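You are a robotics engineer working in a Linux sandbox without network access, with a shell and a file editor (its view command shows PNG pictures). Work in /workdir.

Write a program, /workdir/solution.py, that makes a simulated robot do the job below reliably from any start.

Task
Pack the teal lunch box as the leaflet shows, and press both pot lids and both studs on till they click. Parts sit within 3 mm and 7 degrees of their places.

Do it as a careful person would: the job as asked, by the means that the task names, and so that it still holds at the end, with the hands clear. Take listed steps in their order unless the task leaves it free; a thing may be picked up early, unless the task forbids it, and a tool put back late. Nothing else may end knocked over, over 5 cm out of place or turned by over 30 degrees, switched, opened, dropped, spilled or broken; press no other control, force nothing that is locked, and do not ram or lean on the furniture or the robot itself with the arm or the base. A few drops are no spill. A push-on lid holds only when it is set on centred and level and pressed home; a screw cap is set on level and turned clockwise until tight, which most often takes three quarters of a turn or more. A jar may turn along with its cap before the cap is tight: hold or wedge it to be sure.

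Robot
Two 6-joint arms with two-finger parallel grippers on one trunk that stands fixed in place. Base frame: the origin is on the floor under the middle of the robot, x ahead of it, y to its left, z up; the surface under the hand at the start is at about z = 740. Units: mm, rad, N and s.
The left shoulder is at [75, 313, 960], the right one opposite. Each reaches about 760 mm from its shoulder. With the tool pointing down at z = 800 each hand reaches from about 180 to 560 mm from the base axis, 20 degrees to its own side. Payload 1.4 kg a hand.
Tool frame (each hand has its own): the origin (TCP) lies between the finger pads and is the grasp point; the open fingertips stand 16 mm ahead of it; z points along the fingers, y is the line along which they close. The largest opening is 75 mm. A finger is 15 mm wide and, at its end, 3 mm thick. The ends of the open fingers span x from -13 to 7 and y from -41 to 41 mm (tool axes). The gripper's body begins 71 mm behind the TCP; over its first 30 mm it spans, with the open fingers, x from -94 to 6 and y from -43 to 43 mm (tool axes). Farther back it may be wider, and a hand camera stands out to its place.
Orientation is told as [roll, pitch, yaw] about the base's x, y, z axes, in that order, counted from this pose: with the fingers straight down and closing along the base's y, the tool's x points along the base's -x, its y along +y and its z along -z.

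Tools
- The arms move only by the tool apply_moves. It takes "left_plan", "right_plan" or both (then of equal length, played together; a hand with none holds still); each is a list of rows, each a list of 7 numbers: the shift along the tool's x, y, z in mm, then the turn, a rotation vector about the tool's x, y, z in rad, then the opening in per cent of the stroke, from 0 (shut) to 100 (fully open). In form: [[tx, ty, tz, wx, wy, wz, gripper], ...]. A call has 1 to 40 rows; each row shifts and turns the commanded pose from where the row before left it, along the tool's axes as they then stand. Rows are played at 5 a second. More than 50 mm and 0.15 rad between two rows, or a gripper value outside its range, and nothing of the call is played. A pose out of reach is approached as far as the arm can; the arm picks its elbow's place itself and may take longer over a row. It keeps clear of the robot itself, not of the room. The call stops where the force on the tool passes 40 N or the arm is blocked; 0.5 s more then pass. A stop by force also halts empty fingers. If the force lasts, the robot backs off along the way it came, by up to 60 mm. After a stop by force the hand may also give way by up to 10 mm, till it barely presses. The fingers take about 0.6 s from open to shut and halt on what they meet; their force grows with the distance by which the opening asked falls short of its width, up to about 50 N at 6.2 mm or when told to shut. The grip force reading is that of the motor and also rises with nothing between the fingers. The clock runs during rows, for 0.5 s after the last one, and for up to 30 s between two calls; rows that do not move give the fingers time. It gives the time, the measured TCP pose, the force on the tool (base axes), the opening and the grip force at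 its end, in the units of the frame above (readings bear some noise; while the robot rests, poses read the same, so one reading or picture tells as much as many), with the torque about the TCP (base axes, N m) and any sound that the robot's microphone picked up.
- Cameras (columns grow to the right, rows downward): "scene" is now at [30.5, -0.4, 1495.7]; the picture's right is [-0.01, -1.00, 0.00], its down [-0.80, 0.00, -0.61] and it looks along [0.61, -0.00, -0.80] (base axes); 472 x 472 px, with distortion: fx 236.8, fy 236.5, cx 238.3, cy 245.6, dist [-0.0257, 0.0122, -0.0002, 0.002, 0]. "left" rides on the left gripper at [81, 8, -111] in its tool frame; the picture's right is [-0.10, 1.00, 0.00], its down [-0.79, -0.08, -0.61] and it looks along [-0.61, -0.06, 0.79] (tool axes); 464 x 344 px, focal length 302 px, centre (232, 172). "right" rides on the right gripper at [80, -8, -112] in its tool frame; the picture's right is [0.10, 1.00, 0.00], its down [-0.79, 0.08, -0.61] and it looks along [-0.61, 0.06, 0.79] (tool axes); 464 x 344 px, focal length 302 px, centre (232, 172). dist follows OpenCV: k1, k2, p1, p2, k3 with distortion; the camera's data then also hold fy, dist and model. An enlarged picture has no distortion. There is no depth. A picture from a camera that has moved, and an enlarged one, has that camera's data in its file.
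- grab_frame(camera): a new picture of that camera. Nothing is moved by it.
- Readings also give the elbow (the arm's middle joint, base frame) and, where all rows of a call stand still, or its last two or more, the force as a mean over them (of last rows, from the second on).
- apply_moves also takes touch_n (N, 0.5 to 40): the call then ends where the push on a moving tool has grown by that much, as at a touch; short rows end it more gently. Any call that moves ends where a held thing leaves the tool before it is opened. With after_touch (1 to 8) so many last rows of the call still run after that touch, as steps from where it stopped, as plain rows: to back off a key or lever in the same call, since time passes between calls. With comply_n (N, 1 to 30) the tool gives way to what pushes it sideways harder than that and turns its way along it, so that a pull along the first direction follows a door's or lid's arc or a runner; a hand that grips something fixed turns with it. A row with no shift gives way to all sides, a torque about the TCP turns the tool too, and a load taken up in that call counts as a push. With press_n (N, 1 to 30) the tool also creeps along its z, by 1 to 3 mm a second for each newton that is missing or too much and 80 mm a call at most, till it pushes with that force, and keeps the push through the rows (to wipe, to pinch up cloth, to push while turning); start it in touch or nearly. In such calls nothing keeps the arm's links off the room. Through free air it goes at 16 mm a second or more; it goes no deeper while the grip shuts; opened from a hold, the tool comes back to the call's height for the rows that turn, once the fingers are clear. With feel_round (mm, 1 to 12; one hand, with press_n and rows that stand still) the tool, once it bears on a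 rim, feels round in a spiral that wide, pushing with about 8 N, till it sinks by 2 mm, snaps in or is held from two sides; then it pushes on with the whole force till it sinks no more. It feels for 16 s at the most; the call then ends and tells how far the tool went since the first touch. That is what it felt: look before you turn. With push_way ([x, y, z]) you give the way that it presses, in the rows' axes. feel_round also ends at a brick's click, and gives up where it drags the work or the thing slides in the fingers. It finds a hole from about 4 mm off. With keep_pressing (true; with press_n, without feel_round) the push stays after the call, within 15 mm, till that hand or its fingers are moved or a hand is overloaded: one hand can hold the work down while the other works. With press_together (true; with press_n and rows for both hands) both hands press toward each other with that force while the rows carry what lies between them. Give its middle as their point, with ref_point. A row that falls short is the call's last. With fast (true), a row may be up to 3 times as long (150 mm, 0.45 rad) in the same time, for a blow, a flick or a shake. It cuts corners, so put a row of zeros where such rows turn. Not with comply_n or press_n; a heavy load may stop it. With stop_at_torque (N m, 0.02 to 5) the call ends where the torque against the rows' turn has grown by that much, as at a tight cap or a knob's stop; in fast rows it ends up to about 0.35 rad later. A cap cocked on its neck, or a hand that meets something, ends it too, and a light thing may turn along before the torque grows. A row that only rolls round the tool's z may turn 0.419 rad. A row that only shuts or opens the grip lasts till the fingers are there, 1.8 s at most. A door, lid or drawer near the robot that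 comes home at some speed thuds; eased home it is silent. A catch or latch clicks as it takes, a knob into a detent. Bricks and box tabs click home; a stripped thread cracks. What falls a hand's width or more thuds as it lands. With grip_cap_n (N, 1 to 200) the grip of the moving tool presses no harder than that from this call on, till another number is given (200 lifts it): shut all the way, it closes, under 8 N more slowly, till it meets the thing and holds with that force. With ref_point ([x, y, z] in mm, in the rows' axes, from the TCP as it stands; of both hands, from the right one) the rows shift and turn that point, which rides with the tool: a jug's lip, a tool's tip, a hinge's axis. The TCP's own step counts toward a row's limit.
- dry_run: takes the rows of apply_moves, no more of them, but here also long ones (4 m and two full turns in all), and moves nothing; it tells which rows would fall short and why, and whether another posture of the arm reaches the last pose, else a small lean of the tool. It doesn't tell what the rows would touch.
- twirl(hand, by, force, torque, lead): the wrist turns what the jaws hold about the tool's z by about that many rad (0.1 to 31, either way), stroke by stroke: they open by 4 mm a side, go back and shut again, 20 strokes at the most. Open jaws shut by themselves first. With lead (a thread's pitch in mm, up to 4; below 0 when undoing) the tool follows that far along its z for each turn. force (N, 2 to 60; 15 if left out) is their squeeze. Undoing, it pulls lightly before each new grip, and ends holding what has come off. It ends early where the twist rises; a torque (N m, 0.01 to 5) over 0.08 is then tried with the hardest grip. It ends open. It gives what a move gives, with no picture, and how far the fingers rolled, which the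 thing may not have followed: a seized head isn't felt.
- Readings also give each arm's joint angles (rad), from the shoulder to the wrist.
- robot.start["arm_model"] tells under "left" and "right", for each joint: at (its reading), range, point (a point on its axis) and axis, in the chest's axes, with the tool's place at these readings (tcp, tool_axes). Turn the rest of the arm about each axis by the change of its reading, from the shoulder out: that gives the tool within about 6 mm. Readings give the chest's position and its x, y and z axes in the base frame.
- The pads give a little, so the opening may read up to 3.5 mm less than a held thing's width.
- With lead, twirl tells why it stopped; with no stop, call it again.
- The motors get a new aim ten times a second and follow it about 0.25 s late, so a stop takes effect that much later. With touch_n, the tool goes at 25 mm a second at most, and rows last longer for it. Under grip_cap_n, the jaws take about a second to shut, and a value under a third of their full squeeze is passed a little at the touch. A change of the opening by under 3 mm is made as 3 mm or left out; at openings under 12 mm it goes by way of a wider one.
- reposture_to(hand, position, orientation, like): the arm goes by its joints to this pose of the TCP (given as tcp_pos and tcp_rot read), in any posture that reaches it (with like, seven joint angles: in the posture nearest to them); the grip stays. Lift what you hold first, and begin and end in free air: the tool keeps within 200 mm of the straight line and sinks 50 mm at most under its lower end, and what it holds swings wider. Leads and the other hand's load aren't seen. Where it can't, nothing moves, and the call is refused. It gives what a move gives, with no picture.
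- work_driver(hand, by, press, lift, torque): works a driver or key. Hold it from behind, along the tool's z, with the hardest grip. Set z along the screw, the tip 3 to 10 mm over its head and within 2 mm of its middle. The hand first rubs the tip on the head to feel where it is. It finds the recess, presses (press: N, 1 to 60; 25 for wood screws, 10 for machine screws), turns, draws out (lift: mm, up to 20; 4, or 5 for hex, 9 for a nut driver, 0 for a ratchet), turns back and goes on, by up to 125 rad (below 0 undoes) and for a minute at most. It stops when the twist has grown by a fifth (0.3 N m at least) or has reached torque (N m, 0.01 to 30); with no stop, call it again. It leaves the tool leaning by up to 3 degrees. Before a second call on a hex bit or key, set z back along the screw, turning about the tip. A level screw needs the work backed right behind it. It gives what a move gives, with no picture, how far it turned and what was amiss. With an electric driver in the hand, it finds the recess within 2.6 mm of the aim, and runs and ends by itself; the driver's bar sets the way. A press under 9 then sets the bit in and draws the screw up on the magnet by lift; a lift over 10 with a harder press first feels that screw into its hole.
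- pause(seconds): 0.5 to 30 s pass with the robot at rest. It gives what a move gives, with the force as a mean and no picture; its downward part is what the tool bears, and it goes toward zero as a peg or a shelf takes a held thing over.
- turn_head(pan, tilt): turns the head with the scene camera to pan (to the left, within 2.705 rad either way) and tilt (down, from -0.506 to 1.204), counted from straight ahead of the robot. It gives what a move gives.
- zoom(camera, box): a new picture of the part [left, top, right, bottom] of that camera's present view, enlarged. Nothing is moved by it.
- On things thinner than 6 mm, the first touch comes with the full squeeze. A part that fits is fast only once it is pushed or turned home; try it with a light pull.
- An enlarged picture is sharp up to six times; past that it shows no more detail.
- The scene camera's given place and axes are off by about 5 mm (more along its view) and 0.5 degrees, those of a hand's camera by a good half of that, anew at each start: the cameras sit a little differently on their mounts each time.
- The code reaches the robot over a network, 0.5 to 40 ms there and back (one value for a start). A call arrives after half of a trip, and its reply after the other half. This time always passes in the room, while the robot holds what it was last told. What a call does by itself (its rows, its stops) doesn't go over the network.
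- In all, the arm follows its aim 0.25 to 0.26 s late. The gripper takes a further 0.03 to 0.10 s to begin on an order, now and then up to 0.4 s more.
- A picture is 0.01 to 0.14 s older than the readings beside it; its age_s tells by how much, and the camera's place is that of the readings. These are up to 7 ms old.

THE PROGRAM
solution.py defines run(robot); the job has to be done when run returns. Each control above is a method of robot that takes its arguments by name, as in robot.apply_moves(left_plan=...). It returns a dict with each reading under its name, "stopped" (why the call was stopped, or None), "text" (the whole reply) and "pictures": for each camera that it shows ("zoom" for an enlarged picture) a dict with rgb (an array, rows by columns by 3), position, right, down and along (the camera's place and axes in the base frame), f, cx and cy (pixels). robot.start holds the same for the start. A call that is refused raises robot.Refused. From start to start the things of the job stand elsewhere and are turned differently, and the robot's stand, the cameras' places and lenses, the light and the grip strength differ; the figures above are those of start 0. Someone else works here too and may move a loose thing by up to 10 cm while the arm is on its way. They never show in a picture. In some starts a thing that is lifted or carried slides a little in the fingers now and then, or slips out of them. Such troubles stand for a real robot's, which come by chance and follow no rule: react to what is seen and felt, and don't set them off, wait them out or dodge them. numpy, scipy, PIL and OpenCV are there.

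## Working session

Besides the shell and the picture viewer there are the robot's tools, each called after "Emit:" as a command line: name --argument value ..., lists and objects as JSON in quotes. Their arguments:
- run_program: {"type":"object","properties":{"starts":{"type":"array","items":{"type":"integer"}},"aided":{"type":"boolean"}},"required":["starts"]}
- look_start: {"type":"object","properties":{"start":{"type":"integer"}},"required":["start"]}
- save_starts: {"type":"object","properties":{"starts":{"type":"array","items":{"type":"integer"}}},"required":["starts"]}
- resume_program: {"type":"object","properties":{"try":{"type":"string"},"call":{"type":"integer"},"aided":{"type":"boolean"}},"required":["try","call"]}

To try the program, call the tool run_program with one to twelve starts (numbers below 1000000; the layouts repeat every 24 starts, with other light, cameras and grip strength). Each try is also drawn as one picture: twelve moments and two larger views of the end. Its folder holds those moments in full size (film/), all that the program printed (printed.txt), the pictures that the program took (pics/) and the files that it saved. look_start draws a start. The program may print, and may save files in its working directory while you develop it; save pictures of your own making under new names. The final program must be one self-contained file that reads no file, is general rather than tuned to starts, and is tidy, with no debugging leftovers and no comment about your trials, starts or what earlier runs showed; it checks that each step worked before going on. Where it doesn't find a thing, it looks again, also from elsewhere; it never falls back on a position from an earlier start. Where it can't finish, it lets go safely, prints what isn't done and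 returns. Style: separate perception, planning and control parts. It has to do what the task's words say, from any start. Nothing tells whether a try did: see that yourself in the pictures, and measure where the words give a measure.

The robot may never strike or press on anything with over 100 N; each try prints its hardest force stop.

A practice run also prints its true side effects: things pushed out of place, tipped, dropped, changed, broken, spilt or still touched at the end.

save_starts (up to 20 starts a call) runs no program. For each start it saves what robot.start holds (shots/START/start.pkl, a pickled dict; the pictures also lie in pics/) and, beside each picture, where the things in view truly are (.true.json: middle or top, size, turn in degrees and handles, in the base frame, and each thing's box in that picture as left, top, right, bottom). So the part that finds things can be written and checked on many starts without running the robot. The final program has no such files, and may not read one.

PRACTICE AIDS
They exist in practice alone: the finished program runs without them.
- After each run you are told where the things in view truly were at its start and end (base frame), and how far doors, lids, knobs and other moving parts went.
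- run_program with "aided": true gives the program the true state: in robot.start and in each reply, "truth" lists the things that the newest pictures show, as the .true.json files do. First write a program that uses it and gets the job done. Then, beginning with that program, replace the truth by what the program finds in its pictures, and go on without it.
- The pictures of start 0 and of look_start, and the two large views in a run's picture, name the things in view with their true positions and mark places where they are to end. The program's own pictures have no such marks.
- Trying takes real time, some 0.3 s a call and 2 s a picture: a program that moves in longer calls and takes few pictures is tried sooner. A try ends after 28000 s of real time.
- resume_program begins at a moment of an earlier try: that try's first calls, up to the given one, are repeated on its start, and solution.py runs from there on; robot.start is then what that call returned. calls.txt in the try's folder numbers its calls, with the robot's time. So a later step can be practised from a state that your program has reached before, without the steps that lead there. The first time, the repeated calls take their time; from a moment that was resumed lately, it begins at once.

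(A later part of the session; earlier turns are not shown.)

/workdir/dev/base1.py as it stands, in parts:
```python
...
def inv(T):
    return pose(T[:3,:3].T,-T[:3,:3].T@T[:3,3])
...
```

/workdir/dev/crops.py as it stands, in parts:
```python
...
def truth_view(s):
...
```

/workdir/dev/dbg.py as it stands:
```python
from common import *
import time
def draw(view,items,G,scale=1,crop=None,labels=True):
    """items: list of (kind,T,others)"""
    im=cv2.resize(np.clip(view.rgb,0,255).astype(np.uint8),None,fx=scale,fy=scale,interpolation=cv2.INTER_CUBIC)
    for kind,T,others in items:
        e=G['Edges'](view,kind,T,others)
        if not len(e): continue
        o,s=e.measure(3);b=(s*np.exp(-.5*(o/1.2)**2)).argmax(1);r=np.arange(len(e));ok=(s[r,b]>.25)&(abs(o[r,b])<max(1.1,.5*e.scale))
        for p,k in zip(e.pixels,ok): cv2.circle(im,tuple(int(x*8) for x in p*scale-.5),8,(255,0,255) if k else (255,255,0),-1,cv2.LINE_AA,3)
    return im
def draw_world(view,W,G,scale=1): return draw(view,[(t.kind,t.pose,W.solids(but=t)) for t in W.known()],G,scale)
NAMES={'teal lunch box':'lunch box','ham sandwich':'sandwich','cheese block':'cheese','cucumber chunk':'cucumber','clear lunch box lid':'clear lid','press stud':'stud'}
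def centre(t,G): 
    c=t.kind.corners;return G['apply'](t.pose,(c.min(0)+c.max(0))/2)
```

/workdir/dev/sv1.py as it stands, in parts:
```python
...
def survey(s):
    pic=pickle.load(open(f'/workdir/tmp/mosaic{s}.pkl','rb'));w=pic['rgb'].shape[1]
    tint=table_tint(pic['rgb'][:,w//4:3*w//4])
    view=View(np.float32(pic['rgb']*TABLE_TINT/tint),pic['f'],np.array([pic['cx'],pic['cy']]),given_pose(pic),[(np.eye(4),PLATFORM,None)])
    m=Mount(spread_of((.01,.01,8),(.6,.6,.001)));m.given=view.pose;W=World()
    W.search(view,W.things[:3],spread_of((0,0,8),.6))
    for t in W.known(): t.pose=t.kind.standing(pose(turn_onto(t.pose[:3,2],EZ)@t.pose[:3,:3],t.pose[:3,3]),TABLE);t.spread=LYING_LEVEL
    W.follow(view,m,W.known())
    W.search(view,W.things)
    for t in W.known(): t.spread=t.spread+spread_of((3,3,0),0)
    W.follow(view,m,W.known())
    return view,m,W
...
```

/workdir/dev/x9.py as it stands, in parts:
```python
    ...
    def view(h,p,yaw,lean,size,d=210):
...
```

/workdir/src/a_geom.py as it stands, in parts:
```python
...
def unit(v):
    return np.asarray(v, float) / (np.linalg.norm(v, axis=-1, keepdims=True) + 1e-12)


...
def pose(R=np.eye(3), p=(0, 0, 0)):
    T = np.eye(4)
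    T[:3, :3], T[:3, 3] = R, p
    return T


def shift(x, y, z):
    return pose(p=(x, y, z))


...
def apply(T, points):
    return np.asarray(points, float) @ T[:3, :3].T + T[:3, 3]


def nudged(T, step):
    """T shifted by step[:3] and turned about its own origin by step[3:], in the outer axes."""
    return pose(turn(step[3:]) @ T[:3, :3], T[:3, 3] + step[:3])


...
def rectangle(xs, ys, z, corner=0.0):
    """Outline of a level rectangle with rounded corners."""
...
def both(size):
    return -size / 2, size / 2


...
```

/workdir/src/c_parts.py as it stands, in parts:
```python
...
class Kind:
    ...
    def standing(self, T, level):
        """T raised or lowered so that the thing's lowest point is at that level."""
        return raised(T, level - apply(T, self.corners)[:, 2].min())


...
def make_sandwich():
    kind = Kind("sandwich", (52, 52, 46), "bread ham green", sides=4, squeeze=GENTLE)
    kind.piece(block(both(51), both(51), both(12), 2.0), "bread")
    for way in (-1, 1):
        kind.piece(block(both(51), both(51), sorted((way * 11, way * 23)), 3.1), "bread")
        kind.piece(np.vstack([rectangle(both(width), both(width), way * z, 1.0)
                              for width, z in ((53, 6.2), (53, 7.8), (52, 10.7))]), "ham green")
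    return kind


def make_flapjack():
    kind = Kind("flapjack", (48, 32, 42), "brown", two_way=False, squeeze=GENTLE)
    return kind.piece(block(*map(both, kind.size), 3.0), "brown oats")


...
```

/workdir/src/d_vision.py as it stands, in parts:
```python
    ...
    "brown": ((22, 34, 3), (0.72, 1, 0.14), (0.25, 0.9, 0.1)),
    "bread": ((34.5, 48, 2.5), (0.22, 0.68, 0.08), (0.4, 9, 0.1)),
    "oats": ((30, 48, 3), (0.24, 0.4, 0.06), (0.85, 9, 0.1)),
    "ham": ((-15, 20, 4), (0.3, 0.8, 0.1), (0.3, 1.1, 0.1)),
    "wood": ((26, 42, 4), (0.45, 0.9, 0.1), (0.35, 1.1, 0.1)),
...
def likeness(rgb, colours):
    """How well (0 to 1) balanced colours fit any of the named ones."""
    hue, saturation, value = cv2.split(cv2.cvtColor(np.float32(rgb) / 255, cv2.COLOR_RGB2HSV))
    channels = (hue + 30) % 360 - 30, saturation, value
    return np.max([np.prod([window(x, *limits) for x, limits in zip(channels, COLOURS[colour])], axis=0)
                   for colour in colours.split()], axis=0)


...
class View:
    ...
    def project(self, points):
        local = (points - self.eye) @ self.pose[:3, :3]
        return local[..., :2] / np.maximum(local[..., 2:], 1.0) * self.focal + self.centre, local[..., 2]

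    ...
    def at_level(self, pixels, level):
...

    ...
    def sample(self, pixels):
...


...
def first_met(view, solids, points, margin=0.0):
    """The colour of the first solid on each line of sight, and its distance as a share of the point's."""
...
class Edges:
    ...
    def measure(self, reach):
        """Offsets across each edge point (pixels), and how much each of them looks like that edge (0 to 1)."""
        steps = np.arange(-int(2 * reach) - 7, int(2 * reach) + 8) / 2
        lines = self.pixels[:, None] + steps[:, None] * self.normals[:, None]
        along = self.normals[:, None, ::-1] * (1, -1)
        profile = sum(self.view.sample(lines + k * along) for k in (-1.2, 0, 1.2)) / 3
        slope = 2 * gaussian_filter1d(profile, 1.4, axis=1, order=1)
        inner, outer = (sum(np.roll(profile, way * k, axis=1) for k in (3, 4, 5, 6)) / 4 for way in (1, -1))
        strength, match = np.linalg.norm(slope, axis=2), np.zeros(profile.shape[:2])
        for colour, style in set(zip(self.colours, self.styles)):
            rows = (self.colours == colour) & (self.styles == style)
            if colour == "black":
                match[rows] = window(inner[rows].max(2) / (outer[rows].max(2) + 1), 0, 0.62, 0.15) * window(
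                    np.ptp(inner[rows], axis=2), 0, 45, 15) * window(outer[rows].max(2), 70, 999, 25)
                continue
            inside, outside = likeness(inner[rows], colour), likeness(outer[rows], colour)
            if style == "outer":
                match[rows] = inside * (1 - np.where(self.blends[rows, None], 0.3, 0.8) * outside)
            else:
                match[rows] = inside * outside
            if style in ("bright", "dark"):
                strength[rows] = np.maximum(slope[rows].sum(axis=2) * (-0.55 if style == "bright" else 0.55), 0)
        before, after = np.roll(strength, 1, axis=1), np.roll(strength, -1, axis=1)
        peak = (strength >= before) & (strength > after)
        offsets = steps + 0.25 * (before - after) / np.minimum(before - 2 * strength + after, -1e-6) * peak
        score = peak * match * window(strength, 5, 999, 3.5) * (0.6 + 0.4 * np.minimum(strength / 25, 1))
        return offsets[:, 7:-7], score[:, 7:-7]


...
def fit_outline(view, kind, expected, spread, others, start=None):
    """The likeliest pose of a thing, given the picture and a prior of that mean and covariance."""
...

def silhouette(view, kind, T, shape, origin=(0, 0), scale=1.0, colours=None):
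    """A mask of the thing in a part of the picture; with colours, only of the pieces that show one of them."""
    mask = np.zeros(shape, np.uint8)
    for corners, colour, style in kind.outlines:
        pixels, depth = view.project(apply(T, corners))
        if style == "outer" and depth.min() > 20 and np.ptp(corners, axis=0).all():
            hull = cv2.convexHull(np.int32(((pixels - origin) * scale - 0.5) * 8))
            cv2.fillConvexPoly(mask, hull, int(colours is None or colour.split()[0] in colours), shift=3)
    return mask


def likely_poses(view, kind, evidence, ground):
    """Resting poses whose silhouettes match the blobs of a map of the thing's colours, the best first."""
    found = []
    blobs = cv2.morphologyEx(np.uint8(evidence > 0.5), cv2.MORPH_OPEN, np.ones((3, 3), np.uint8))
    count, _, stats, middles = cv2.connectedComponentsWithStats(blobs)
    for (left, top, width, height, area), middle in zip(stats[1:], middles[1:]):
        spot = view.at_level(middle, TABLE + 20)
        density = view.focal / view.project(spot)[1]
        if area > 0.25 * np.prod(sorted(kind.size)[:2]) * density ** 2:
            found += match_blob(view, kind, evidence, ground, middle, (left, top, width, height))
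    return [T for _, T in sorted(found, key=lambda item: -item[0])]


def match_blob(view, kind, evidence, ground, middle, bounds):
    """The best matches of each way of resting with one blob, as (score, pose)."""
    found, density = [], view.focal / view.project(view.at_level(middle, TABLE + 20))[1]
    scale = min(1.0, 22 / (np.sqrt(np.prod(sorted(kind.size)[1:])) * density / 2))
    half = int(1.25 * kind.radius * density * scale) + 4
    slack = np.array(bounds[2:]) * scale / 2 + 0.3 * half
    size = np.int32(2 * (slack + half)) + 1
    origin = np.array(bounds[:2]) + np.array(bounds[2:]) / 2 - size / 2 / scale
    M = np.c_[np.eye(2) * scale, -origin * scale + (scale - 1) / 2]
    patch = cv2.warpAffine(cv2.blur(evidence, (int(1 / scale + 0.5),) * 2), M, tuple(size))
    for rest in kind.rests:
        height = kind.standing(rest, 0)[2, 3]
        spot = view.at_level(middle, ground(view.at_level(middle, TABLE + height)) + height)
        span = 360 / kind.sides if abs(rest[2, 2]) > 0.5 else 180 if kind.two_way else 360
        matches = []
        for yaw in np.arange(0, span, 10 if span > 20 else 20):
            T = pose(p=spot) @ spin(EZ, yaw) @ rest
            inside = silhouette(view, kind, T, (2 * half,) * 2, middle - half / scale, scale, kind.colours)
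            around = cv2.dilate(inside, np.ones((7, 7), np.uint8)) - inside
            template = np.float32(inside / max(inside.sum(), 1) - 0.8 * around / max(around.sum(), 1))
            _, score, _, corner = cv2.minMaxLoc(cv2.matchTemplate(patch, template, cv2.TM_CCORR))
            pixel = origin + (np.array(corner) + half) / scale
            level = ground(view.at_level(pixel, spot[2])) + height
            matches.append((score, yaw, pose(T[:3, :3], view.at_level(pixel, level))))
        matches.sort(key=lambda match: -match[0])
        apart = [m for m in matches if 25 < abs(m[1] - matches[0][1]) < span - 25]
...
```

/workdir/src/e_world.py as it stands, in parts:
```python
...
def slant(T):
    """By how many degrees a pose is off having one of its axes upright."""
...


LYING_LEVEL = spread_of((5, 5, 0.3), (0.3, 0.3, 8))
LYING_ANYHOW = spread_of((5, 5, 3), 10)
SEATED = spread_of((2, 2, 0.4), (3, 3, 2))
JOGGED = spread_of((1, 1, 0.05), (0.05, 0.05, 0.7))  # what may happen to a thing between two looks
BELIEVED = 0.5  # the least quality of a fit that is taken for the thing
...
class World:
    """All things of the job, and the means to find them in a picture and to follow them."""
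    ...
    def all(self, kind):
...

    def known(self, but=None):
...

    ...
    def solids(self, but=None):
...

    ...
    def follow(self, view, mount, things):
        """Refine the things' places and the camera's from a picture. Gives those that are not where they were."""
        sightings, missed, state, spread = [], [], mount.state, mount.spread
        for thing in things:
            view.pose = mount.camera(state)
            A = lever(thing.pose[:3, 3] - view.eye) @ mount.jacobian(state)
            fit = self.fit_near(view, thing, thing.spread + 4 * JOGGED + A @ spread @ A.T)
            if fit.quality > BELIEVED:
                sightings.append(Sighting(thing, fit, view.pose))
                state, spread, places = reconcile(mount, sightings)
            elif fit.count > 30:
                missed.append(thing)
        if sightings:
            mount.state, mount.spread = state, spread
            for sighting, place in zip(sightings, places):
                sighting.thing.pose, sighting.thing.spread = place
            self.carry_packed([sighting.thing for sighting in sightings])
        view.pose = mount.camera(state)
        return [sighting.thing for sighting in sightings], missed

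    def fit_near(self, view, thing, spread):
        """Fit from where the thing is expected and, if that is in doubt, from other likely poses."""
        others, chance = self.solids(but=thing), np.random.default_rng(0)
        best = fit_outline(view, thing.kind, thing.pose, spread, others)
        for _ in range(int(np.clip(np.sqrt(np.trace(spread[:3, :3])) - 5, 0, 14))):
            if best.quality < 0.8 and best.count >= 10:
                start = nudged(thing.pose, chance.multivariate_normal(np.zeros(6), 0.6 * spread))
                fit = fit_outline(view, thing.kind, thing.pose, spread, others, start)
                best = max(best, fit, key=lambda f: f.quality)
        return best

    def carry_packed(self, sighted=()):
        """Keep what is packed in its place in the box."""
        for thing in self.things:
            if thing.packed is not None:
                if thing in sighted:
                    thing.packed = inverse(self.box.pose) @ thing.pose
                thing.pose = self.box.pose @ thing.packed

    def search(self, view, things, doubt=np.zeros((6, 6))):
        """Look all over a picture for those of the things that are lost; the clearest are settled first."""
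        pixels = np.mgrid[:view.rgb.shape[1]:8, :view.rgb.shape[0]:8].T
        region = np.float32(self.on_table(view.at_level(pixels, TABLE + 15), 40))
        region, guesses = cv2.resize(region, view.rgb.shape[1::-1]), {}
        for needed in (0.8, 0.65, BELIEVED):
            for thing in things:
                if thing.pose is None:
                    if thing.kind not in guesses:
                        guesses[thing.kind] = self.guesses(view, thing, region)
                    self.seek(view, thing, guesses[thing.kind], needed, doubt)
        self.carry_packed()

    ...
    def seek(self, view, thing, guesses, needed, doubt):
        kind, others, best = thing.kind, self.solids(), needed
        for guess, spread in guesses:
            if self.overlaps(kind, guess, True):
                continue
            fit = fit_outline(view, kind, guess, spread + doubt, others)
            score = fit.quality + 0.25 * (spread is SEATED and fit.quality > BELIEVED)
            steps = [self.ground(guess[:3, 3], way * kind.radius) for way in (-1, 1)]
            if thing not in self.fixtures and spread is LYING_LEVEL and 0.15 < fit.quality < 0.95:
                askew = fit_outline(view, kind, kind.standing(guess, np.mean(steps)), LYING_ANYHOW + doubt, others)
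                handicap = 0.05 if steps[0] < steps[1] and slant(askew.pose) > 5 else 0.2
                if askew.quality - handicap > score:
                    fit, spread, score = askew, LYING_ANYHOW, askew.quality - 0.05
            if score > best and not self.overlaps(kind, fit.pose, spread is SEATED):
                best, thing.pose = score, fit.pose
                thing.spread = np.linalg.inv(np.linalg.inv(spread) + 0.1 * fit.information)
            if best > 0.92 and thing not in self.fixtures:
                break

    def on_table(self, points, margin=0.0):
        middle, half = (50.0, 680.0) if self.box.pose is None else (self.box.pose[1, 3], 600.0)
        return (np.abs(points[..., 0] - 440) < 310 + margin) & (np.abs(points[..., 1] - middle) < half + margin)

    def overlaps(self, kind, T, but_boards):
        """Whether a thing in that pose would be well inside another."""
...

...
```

View /workdir/tmp/a.png

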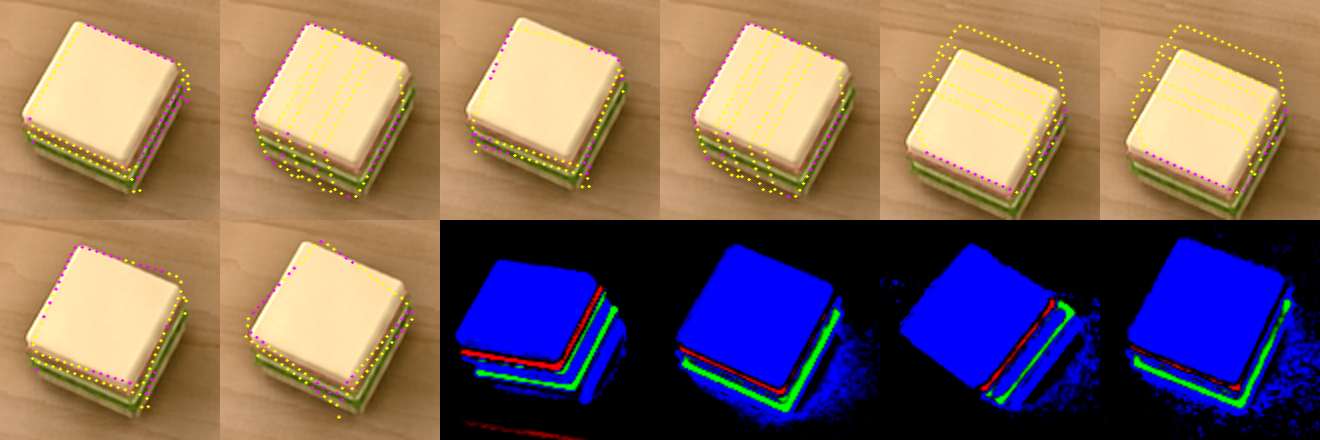

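```bash
cd /workdir; python3 - <<'E'
s=open('src/d_vision.py').read()
s=s.replace('''def silhouette(''','''def best_fit(view, kind, expected, spread, others, tries):
    """Fit from the expected pose and, while that leaves doubt, from so many other likely poses."""
    best, chance = fit_outline(view, kind, expected, spread, others), np.random.default_rng(0)
    for k in range(tries if best.count >= 10 else 0):
        if best.quality < 0.8:
            start = nudged(best.pose if k % 2 else expected, chance.multivariate_normal(np.zeros(6), 0.4 * spread))
            best = max(best, fit_outline(view, kind, expected, spread, others, start), key=lambda fit: fit.quality)
    return best


def silhouette(''')
s=s.replace('''    "oats": ((30, 48, 3), (0.24, 0.4, 0.06), (0.85, 9, 0.1)),
''','''    "crumb": ((34, 48, 2.5), (0.2, 0.42, 0.06), (0.7, 9, 0.1)),
''')
s=s.replace("int(colours is None or colour.split()[0] in colours)","1").replace(", scale=1.0, colours=None):",", scale=1.0, own=False):").replace("middle - half / scale, scale, kind.colours)","middle - half / scale, scale, own=True)")
s=s.replace('''    """A mask of the thing in a part of the picture; with colours, only of the pieces that show one of them."""''','''    """A mask of the thing in a part of the picture; with own, less the wooden pieces."""''')
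s=s.replace("cv2.fillConvexPoly(mask, hull, 1, shift=3)",'cv2.fillConvexPoly(mask, hull, int(not own or colour != "wood"), shift=3)')
open('src/d_vision.py','w').write(s)
s=open('src/c_parts.py').read()
s=s.replace('"brown oats"','"brown crumb"').replace('(52, 52, 46), "bread ham green"','(52, 52, 46), "crumb ham green"')
open('src/c_parts.py','w').write(s)
s=open('src/e_world.py').read()
a=s.index('    def fit_near(');b=s.index('    def carry_packed')
s=s[:a]+s[b:]
s=s.replace('''            fit = self.fit_near(view, thing, thing.spread + 4 * JOGGED + A @ spread @ A.T)
''','''            doubt = thing.spread + 4 * JOGGED + A @ spread @ A.T
            tries = int(np.clip(np.sqrt(np.trace(doubt[:3, :3])) - 3, 2, 30))
            fit = best_fit(view, thing.kind, thing.pose, doubt, self.solids(but=thing), tries)
''')
s=s.replace('''            fit = fit_outline(view, kind, guess, spread + doubt, others)
''','''            fit = best_fit(view, kind, guess, spread + doubt, others, tries)
''').replace('''askew = fit_outline(view, kind, kind.standing(guess, np.mean(steps)), LYING_ANYHOW + doubt, others)''','''askew = best_fit(view, kind, kind.standing(guess, np.mean(steps)), LYING_ANYHOW + doubt, others, tries)''')
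s=s.replace('''        kind, others, best = thing.kind, self.solids(), needed
''','''        kind, others, best, tries = thing.kind, self.solids(), needed, 0 if needed > 0.7 else 4
''')
open('src/e_world.py','w').write(s)
E
cd dev; export OMP_NUM_THREADS=1 OPENBLAS_NUM_THREADS=1; (python3 sv1.py 0 1 2 3 4 6 > ../tmp/o1.txt &  python3 sv1.py 9 11 5 8 7 10 > ../tmp/o2.txt; wait); cat ../tmp/o1.txt ../tmp/o2.txt
```

```text
== 0 10.3 s cam [-0.   -0.   -0.33  0.11 -0.06  0.  ] LOST []
   divider q0.63 [-4,-3,0] T2/3; divider q0.59 [-3,-2,0] T1/3
== 1 9.9 s cam [-0.   -0.    8.8   0.22 -0.19 -0.  ] LOST []
   divider q0.63 [-3,-1,0] T2/3; divider q0.66 [-2,-1,0] T0/3; red pot q0.63 [-1,-2,0] T0/0
== 2 14.7 s cam [-0.   -0.    1.81  0.31 -0.28 -0.  ] LOST ['yellow pot lid']
   food board q0.78 @[478,477,751] T0 y-89; red pot q0.58 [-3,1,0] T1/0; yellow pot q0.60 [-4,-1,0] T0/0; sandwich q0.61 [-4,-2,0] T0/0
== 3 10.3 s cam [-0.    0.    1.84 -0.3  -0.09  0.  ] LOST []
   food board q0.78 @[481,277,751] T0 y-90; divider q0.58 [-1,-1,0] T1/3; red pot q0.83 [6,5,-7] T10/11; sandwich q0.74 [4,4,-4] T19/13
== 4 10.2 s cam [-0.   -0.   -0.71  0.02 -0.53 -0.  ] LOST []
   divider q0.65 [-2,-2,0] T1/3; red pot q0.65 [0,-1,0] T0/0
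== 6 10.8 s cam [-0.   -0.    3.48  0.26 -0.04 -0.  ] LOST []
   red pot q0.63 [-1,-2,0] T0/0
== 9 9.6 s cam [-0.    0.    2.59 -0.19 -0.3   0.  ] LOST []
   divider q0.63 [0,1,-1] T0/3; sandwich q0.62 [3,4,-10] T8/12
== 11 10.5 s cam [ 0.   -0.   -2.55 -0.01  0.04 -0.  ] LOST []
   food board q0.77 @[529,327,751] T0 y-90; divider q0.60 [-2,-1,0] T1/3; divider q0.60 [-2,-2,0] T1/3; sandwich q0.65 [1,2,-3] T13/13
== 5 12.1 s cam [ 0.    0.   -7.06 -0.27  0.14  0.  ] LOST []
   food board q0.78 @[532,327,751] T0 y-91; divider q0.62 [0,-1,0] T1/3; divider q0.60 [-1,-2,0] T1/3; sandwich q0.56 [4,4,-4] T8/11
== 8 10.9 s cam [ 0.   -0.    5.95  0.1   0.04 -0.  ] LOST ['sandwich']
   red pot q0.77 [0,-1,0] T14/0
== 7 12.4 s cam [-0.   -0.    1.47  0.1  -0.09 -0.  ] LOST []
   divider q0.65 [-3,-2,0] T2/3; red pot q0.58 [-1,0,0] T0/0; sandwich q0.40 [-1,0,-1] T1/0
== 10 11.8 s cam [-0.   -0.    3.6   0.03 -0.23 -0.  ] LOST ['sandwich']
   divider q0.64 [-3,-1,0] T1/3; divider q0.55 [-3,-1,0] T1/3
```

```bash
cd /workdir/dev; export OMP_NUM_THREADS=1 OPENBLAS_NUM_THREADS=1; python3 - <<'E'
from crops import *
def hsv(c):
    h,s,v=cv2.split(cv2.cvtColor(np.float32(c)[None]/255,cv2.COLOR_RGB2HSV));return np.c_[h[0],s[0]*100,v[0]*100]
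A={k:[] for k in('top','side','mid','low','table near','table far')}
for s in (0,1,2,4,6,7,8,10,11):
    v,W=truth_view(s)
    for t in W.all(SANDWICH):
        if t.pose is None or t.pose[2,3]>768: continue
        for k,P in(('top',rectangle(both(30),both(30),23.2,5)),('side',rectangle(both(51.2),both(51.2),16,12)),('mid',rectangle(both(51.2),both(51.2),-1,12)),('low',rectangle(both(51.2),both(51.2),-17,12)),('table near',rectangle(both(60),both(60),-23,12)),('table far',rectangle(both(80),both(80),-23,12))):
            P=P if k=='top' else P[[0,4,5,9,10,14,15,19]]
            P=apply(t.pose,P);ok=first_met(v,W.solids()+v.screens,P,-.05)[1]>1
            if ok.any(): A[k].append(np.median(hsv(v.sample(v.project(P[ok])[0][None])[0]),0))
for k in A: print(k,np.array(A[k]).round().astype(int).tolist())
E
```

```text
top [[38, 36, 106], [36, 31, 103], [36, 28, 103], [37, 30, 100], [41, 25, 120], [37, 32, 109], [39, 30, 106], [37, 35, 106], [37, 34, 103], [37, 36, 94], [38, 34, 100], [36, 30, 121]]
side [[36, 47, 71], [29, 45, 74], [32, 45, 90], [33, 45, 82], [33, 44, 82], [31, 45, 73], [35, 50, 79], [32, 45, 72], [28, 42, 78], [33, 45, 64], [30, 45, 72], [31, 45, 87]]
mid [[39, 50, 60], [50, 50, 58], [44, 48, 72], [41, 50, 66], [41, 49, 69], [53, 54, 54], [36, 59, 68], [49, 49, 58], [54, 45, 60], [38, 48, 54], [51, 48, 54], [41, 50, 71]]
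low [[36, 57, 52], [37, 52, 53], [43, 51, 63], [42, 50, 60], [38, 61, 56], [43, 57, 55], [37, 66, 53], [41, 53, 51], [40, 49, 57], [37, 54, 44], [40, 49, 56], [37, 59, 59]]
table near [[32, 60, 49], [32, 52, 52], [32, 39, 70], [30, 41, 67], [31, 50, 59], [35, 70, 46], [30, 39, 59], [34, 69, 41], [33, 64, 46], [33, 53, 48], [33, 57, 49], [33, 65, 50]]
table far [[31, 48, 61], [29, 39, 75], [28, 34, 89], [29, 35, 91], [24, 29, 96], [31, 51, 64], [28, 35, 96], [30, 46, 67], [31, 47, 66], [29, 35, 78], [31, 50, 63], [29, 40, 77]]
```

```bash
cd /workdir; python3 - <<'E'
s=open('src/d_vision.py').read()
s=s.replace('''            inside, outside = likeness(inner[rows], colour), likeness(outer[rows], colour)
''','''            inside = likeness(inner[rows], colour)
            outside = likeness(outer[rows], "crumb" if colour == "bread" else colour)  # shaded wood looks like bread
''')
s=s.replace('"bread": ((34.5, 48, 2.5)','"bread": ((34, 52, 3.5)')
a=s.index('def likely_poses(');b=s.index('def match_blob(')
s=s[:a]+s[a:b].replace("return [T for _, T in sorted(found, key=lambda item: -item[0])]","return sorted(found, key=lambda item: -item[0])").replace("the best first","as (score, pose)")+s[b:]
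open('src/d_vision.py','w').write(s)
s=open('src/e_world.py').read()
a=s.index('    def search(');b=s.index('    def on_table(')
s=s[:a]+'''    def search(self, view, things, doubt=np.zeros((6, 6)), least=BELIEVED):
        """Look all over a picture for those of the things that are lost; the clearest are settled first."""
        size = view.rgb.shape[1::-1]
        spots = view.at_level(np.mgrid[3:size[0]:6, 3:size[1]:6].T, TABLE + 15)
        hidden = (first_met(view, view.screens, spots.reshape(-1, 3))[1] < 1).reshape(spots.shape[:2])
        masks = [cv2.resize(np.float32(mask), size) > 0.5 for mask in (self.on_table(spots, 40), hidden)]
        guesses = {}
        for needed in sorted({0.8, 0.62, BELIEVED, least}, reverse=True):
            for thing in things:
                if thing.pose is None:
                    if thing.kind not in guesses or needed < BELIEVED:
                        guesses[thing.kind] = self.guesses(view, thing, *masks)
                    self.seek(view, thing, guesses[thing.kind], needed, doubt)
        self.carry_packed()

    def guesses(self, view, thing, region, hidden):
        """Poses worth trying for a lost thing, each with its spread and how well it matches a blob."""
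        for other in self.known():
            if other not in self.fixtures or thing in self.fixtures:
                hidden = hidden | (silhouette(view, other.kind, other.pose, region.shape) > 0)
        evidence = np.where(hidden, 0.4, region * likeness(cv2.GaussianBlur(view.rgb, (0, 0), 0.7), thing.kind.colours))
        ground = (lambda _: TABLE) if thing in self.fixtures else self.ground
        found = [(T, LYING_LEVEL, match) for match, T in likely_poses(view, thing.kind, np.float32(evidence), ground)
                 if self.on_table(T[:3, 3])]
        return [(board.pose @ seat, SEATED, 0.0) for board in self.boards if board.pose is not None
                for meant, seat in board.kind.seats if meant is thing.kind] + found[:4 + 6 * len(self.all(thing.kind))]

    def seek(self, view, thing, guesses, needed, doubt):
        kind, others, best, tries = thing.kind, self.solids(), needed, 0 if needed > 0.7 else 4
        for guess, spread, match in guesses:
            if self.overlaps(kind, guess, True) or (needed < BELIEVED and match < 0.4):
                continue
            fit = best_fit(view, kind, guess, spread + doubt, others, tries)
            score = fit.quality + 0.25 * (spread is SEATED and fit.quality > 0.45)
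            steps = [self.ground(guess[:3, 3], way * kind.radius) for way in (-1, 1)]
            if thing not in self.fixtures and spread is LYING_LEVEL and 0.15 < fit.quality < 0.95:
                askew = best_fit(view, kind, kind.standing(guess, np.mean(steps)), LYING_ANYHOW + doubt, others, tries)
                handicap = 0.05 if steps[0] < steps[1] and slant(askew.pose) > 5 else 0.25
                if askew.quality - handicap > score or self.overlaps(kind, fit.pose, False):
                    fit, spread, score = askew, LYING_ANYHOW, askew.quality - 0.03
                    fit.pose = self.grounded(kind, fit.pose, view.eye)
            if score > best and not self.overlaps(kind, fit.pose, spread is not LYING_LEVEL):
                best, thing.pose = score, fit.pose
                thing.spread = np.linalg.inv(np.linalg.inv(spread) + 0.05 * fit.information)
                thing.spread += (score < BELIEVED) * LYING_ANYHOW
            if best > 0.92 and thing not in self.fixtures:
                break

    def grounded(self, kind, T, eye):
        """T moved along the line of sight till the thing's lowest corner rests on what is under it."""
        lowest, ray = min(apply(T, kind.corners), key=lambda corner: corner[2]), unit(T[:3, 3] - eye)
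        return shift(*ray * np.clip((self.ground(lowest, -2.0) - lowest[2]) / ray[2], -12, 12)) @ T

'''+s[b:]
open('src/e_world.py','w').write(s)
s=open('dev/sv1.py').read()
s=s.replace("W.search(view,W.things)\n","W.search(view,W.things,least=.3)\n")
open('dev/sv1.py','w').write(s)
E
cd dev; export OMP_NUM_THREADS=1 OPENBLAS_NUM_THREADS=1; (python3 sv1.py 0 1 2 3 4 6 > ../tmp/o1.txt &  python3 sv1.py 9 11 5 8 7 10 > ../tmp/o2.txt; wait); cat ../tmp/o1.txt ../tmp/o2.txt
```

```text
== 0 8.5 s cam [-0.   -0.   -0.24  0.11 -0.06 -0.  ] LOST []
   divider q0.64 [-4,-3,0] T2/3; divider q0.59 [-2,-1,0] T1/3
== 1 9.2 s cam [-0.   -0.    8.72  0.22 -0.19 -0.  ] LOST []
   divider q0.63 [-3,-1,0] T2/3; divider q0.66 [-2,-1,0] T0/3; red pot q0.62 [-1,-2,0] T0/0
== 2 12.7 s cam [-0.   -0.    1.59  0.32 -0.28 -0.  ] LOST []
   food board q0.78 @[478,477,751] T0 y-89; red pot q0.54 [-3,1,0] T1/0; yellow pot q0.61 [-4,-1,0] T0/0
== 3 9.9 s cam [-0.    0.    1.92 -0.3  -0.09  0.  ] LOST []
   food board q0.78 @[481,277,751] T0 y-90; divider q0.58 [-1,-1,0] T1/3
== 4 8.3 s cam [-0.   -0.   -0.75  0.02 -0.53 -0.  ] LOST []
   divider q0.63 [-2,-2,0] T1/3
== 6 10.5 s cam [-0.   -0.    3.45  0.26 -0.04 -0.  ] LOST []
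   red pot q0.63 [-1,-2,0] T0/0; yellow pot q0.65 [-1,-2,0] T0/0
== 9 11.6 s cam [-0.    0.    2.4  -0.19 -0.31  0.  ] LOST []
   divider q0.63 [0,1,-1] T0/3; sandwich q0.54 [-1,2,-2] T7/12
== 11 11.3 s cam [ 0.   -0.   -2.48 -0.01  0.05 -0.  ] LOST []
   food board q0.77 @[529,327,751] T0 y-90; divider q0.59 [-2,-1,0] T1/3; divider q0.62 [-2,-2,0] T1/3; sandwich q0.65 [-1,1,-1] T13/13
== 5 10.6 s cam [ 0.    0.   -7.12 -0.27  0.14  0.  ] LOST []
   food board q0.78 @[532,327,751] T0 y-91; divider q0.61 [0,-1,0] T1/3; divider q0.60 [-1,-2,0] T1/3; sandwich q0.64 [0,2,0] T10/11
== 8 13.1 s cam [ 0.   -0.    6.02  0.1   0.04 -0.  ] LOST []
   red pot q0.77 [-2,-4,4] T15/0; sandwich q0.25 @[737,-53,763] T0 y-2
== 7 8.7 s cam [-0.   -0.    1.4   0.1  -0.09 -0.  ] LOST []
   divider q0.65 [-3,-2,0] T2/3; red pot q0.58 [-1,0,0] T0/0; sandwich q0.63 [-1,0,0] T0/0
== 10 10.1 s cam [-0.   -0.    3.45  0.03 -0.23 -0.  ] LOST []
   divider q0.64 [-3,-1,0] T1/3; divider q0.59 [-3,-1,0] T1/3; sandwich q0.64 [-1,0,0] T0/0
```

```bash
cd /workdir/dev; export OMP_NUM_THREADS=1; sed -i "s/    for mode in(.*):/    for mode in(['off','base','grav'],):/" kinfit3.py; timeout 300 python3 kinfit3.py; cd ..
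```

```text
0 off+base+grav        148 [0.37 0.7  0.6  0.16 0.15 0.12] he [ 0.2  1.5  1.5 -0.1 -0.1 -0.1] [ 0.4  1.8 -4.9 -6.4 -0.7 -1.2 -6.1 -1.6  2.2  0.1 -1.   0.4 -0.  -0.1  4.6  0.4  5.7  0. ]
4 off+base+grav        178 [0.83 0.7  1.31 0.19 0.22 0.14] he [ 1.1 -5.2  1.9 -0.5  0.3  0.1] [-0.1  1.2 -2.7  3.8 -1.5  0.6  3.9 -0.6  0.9 -0.2 -1.  -0.1  0.  -0.   3.9  2.1  4.3  0. ]
7 off+base+grav        120 [0.56 0.49 0.5  0.16 0.17 0.1 ] he [-1.1 -0.9  0.1 -0.4  0.3  0.3] [ 0.4  0.9 -3.8  1.7  2.3 -3.8  0.9  0.8  0.9  0.7  0.1  0.4 -0.  -0.2  3.7  1.5  4.5  0. ]
```

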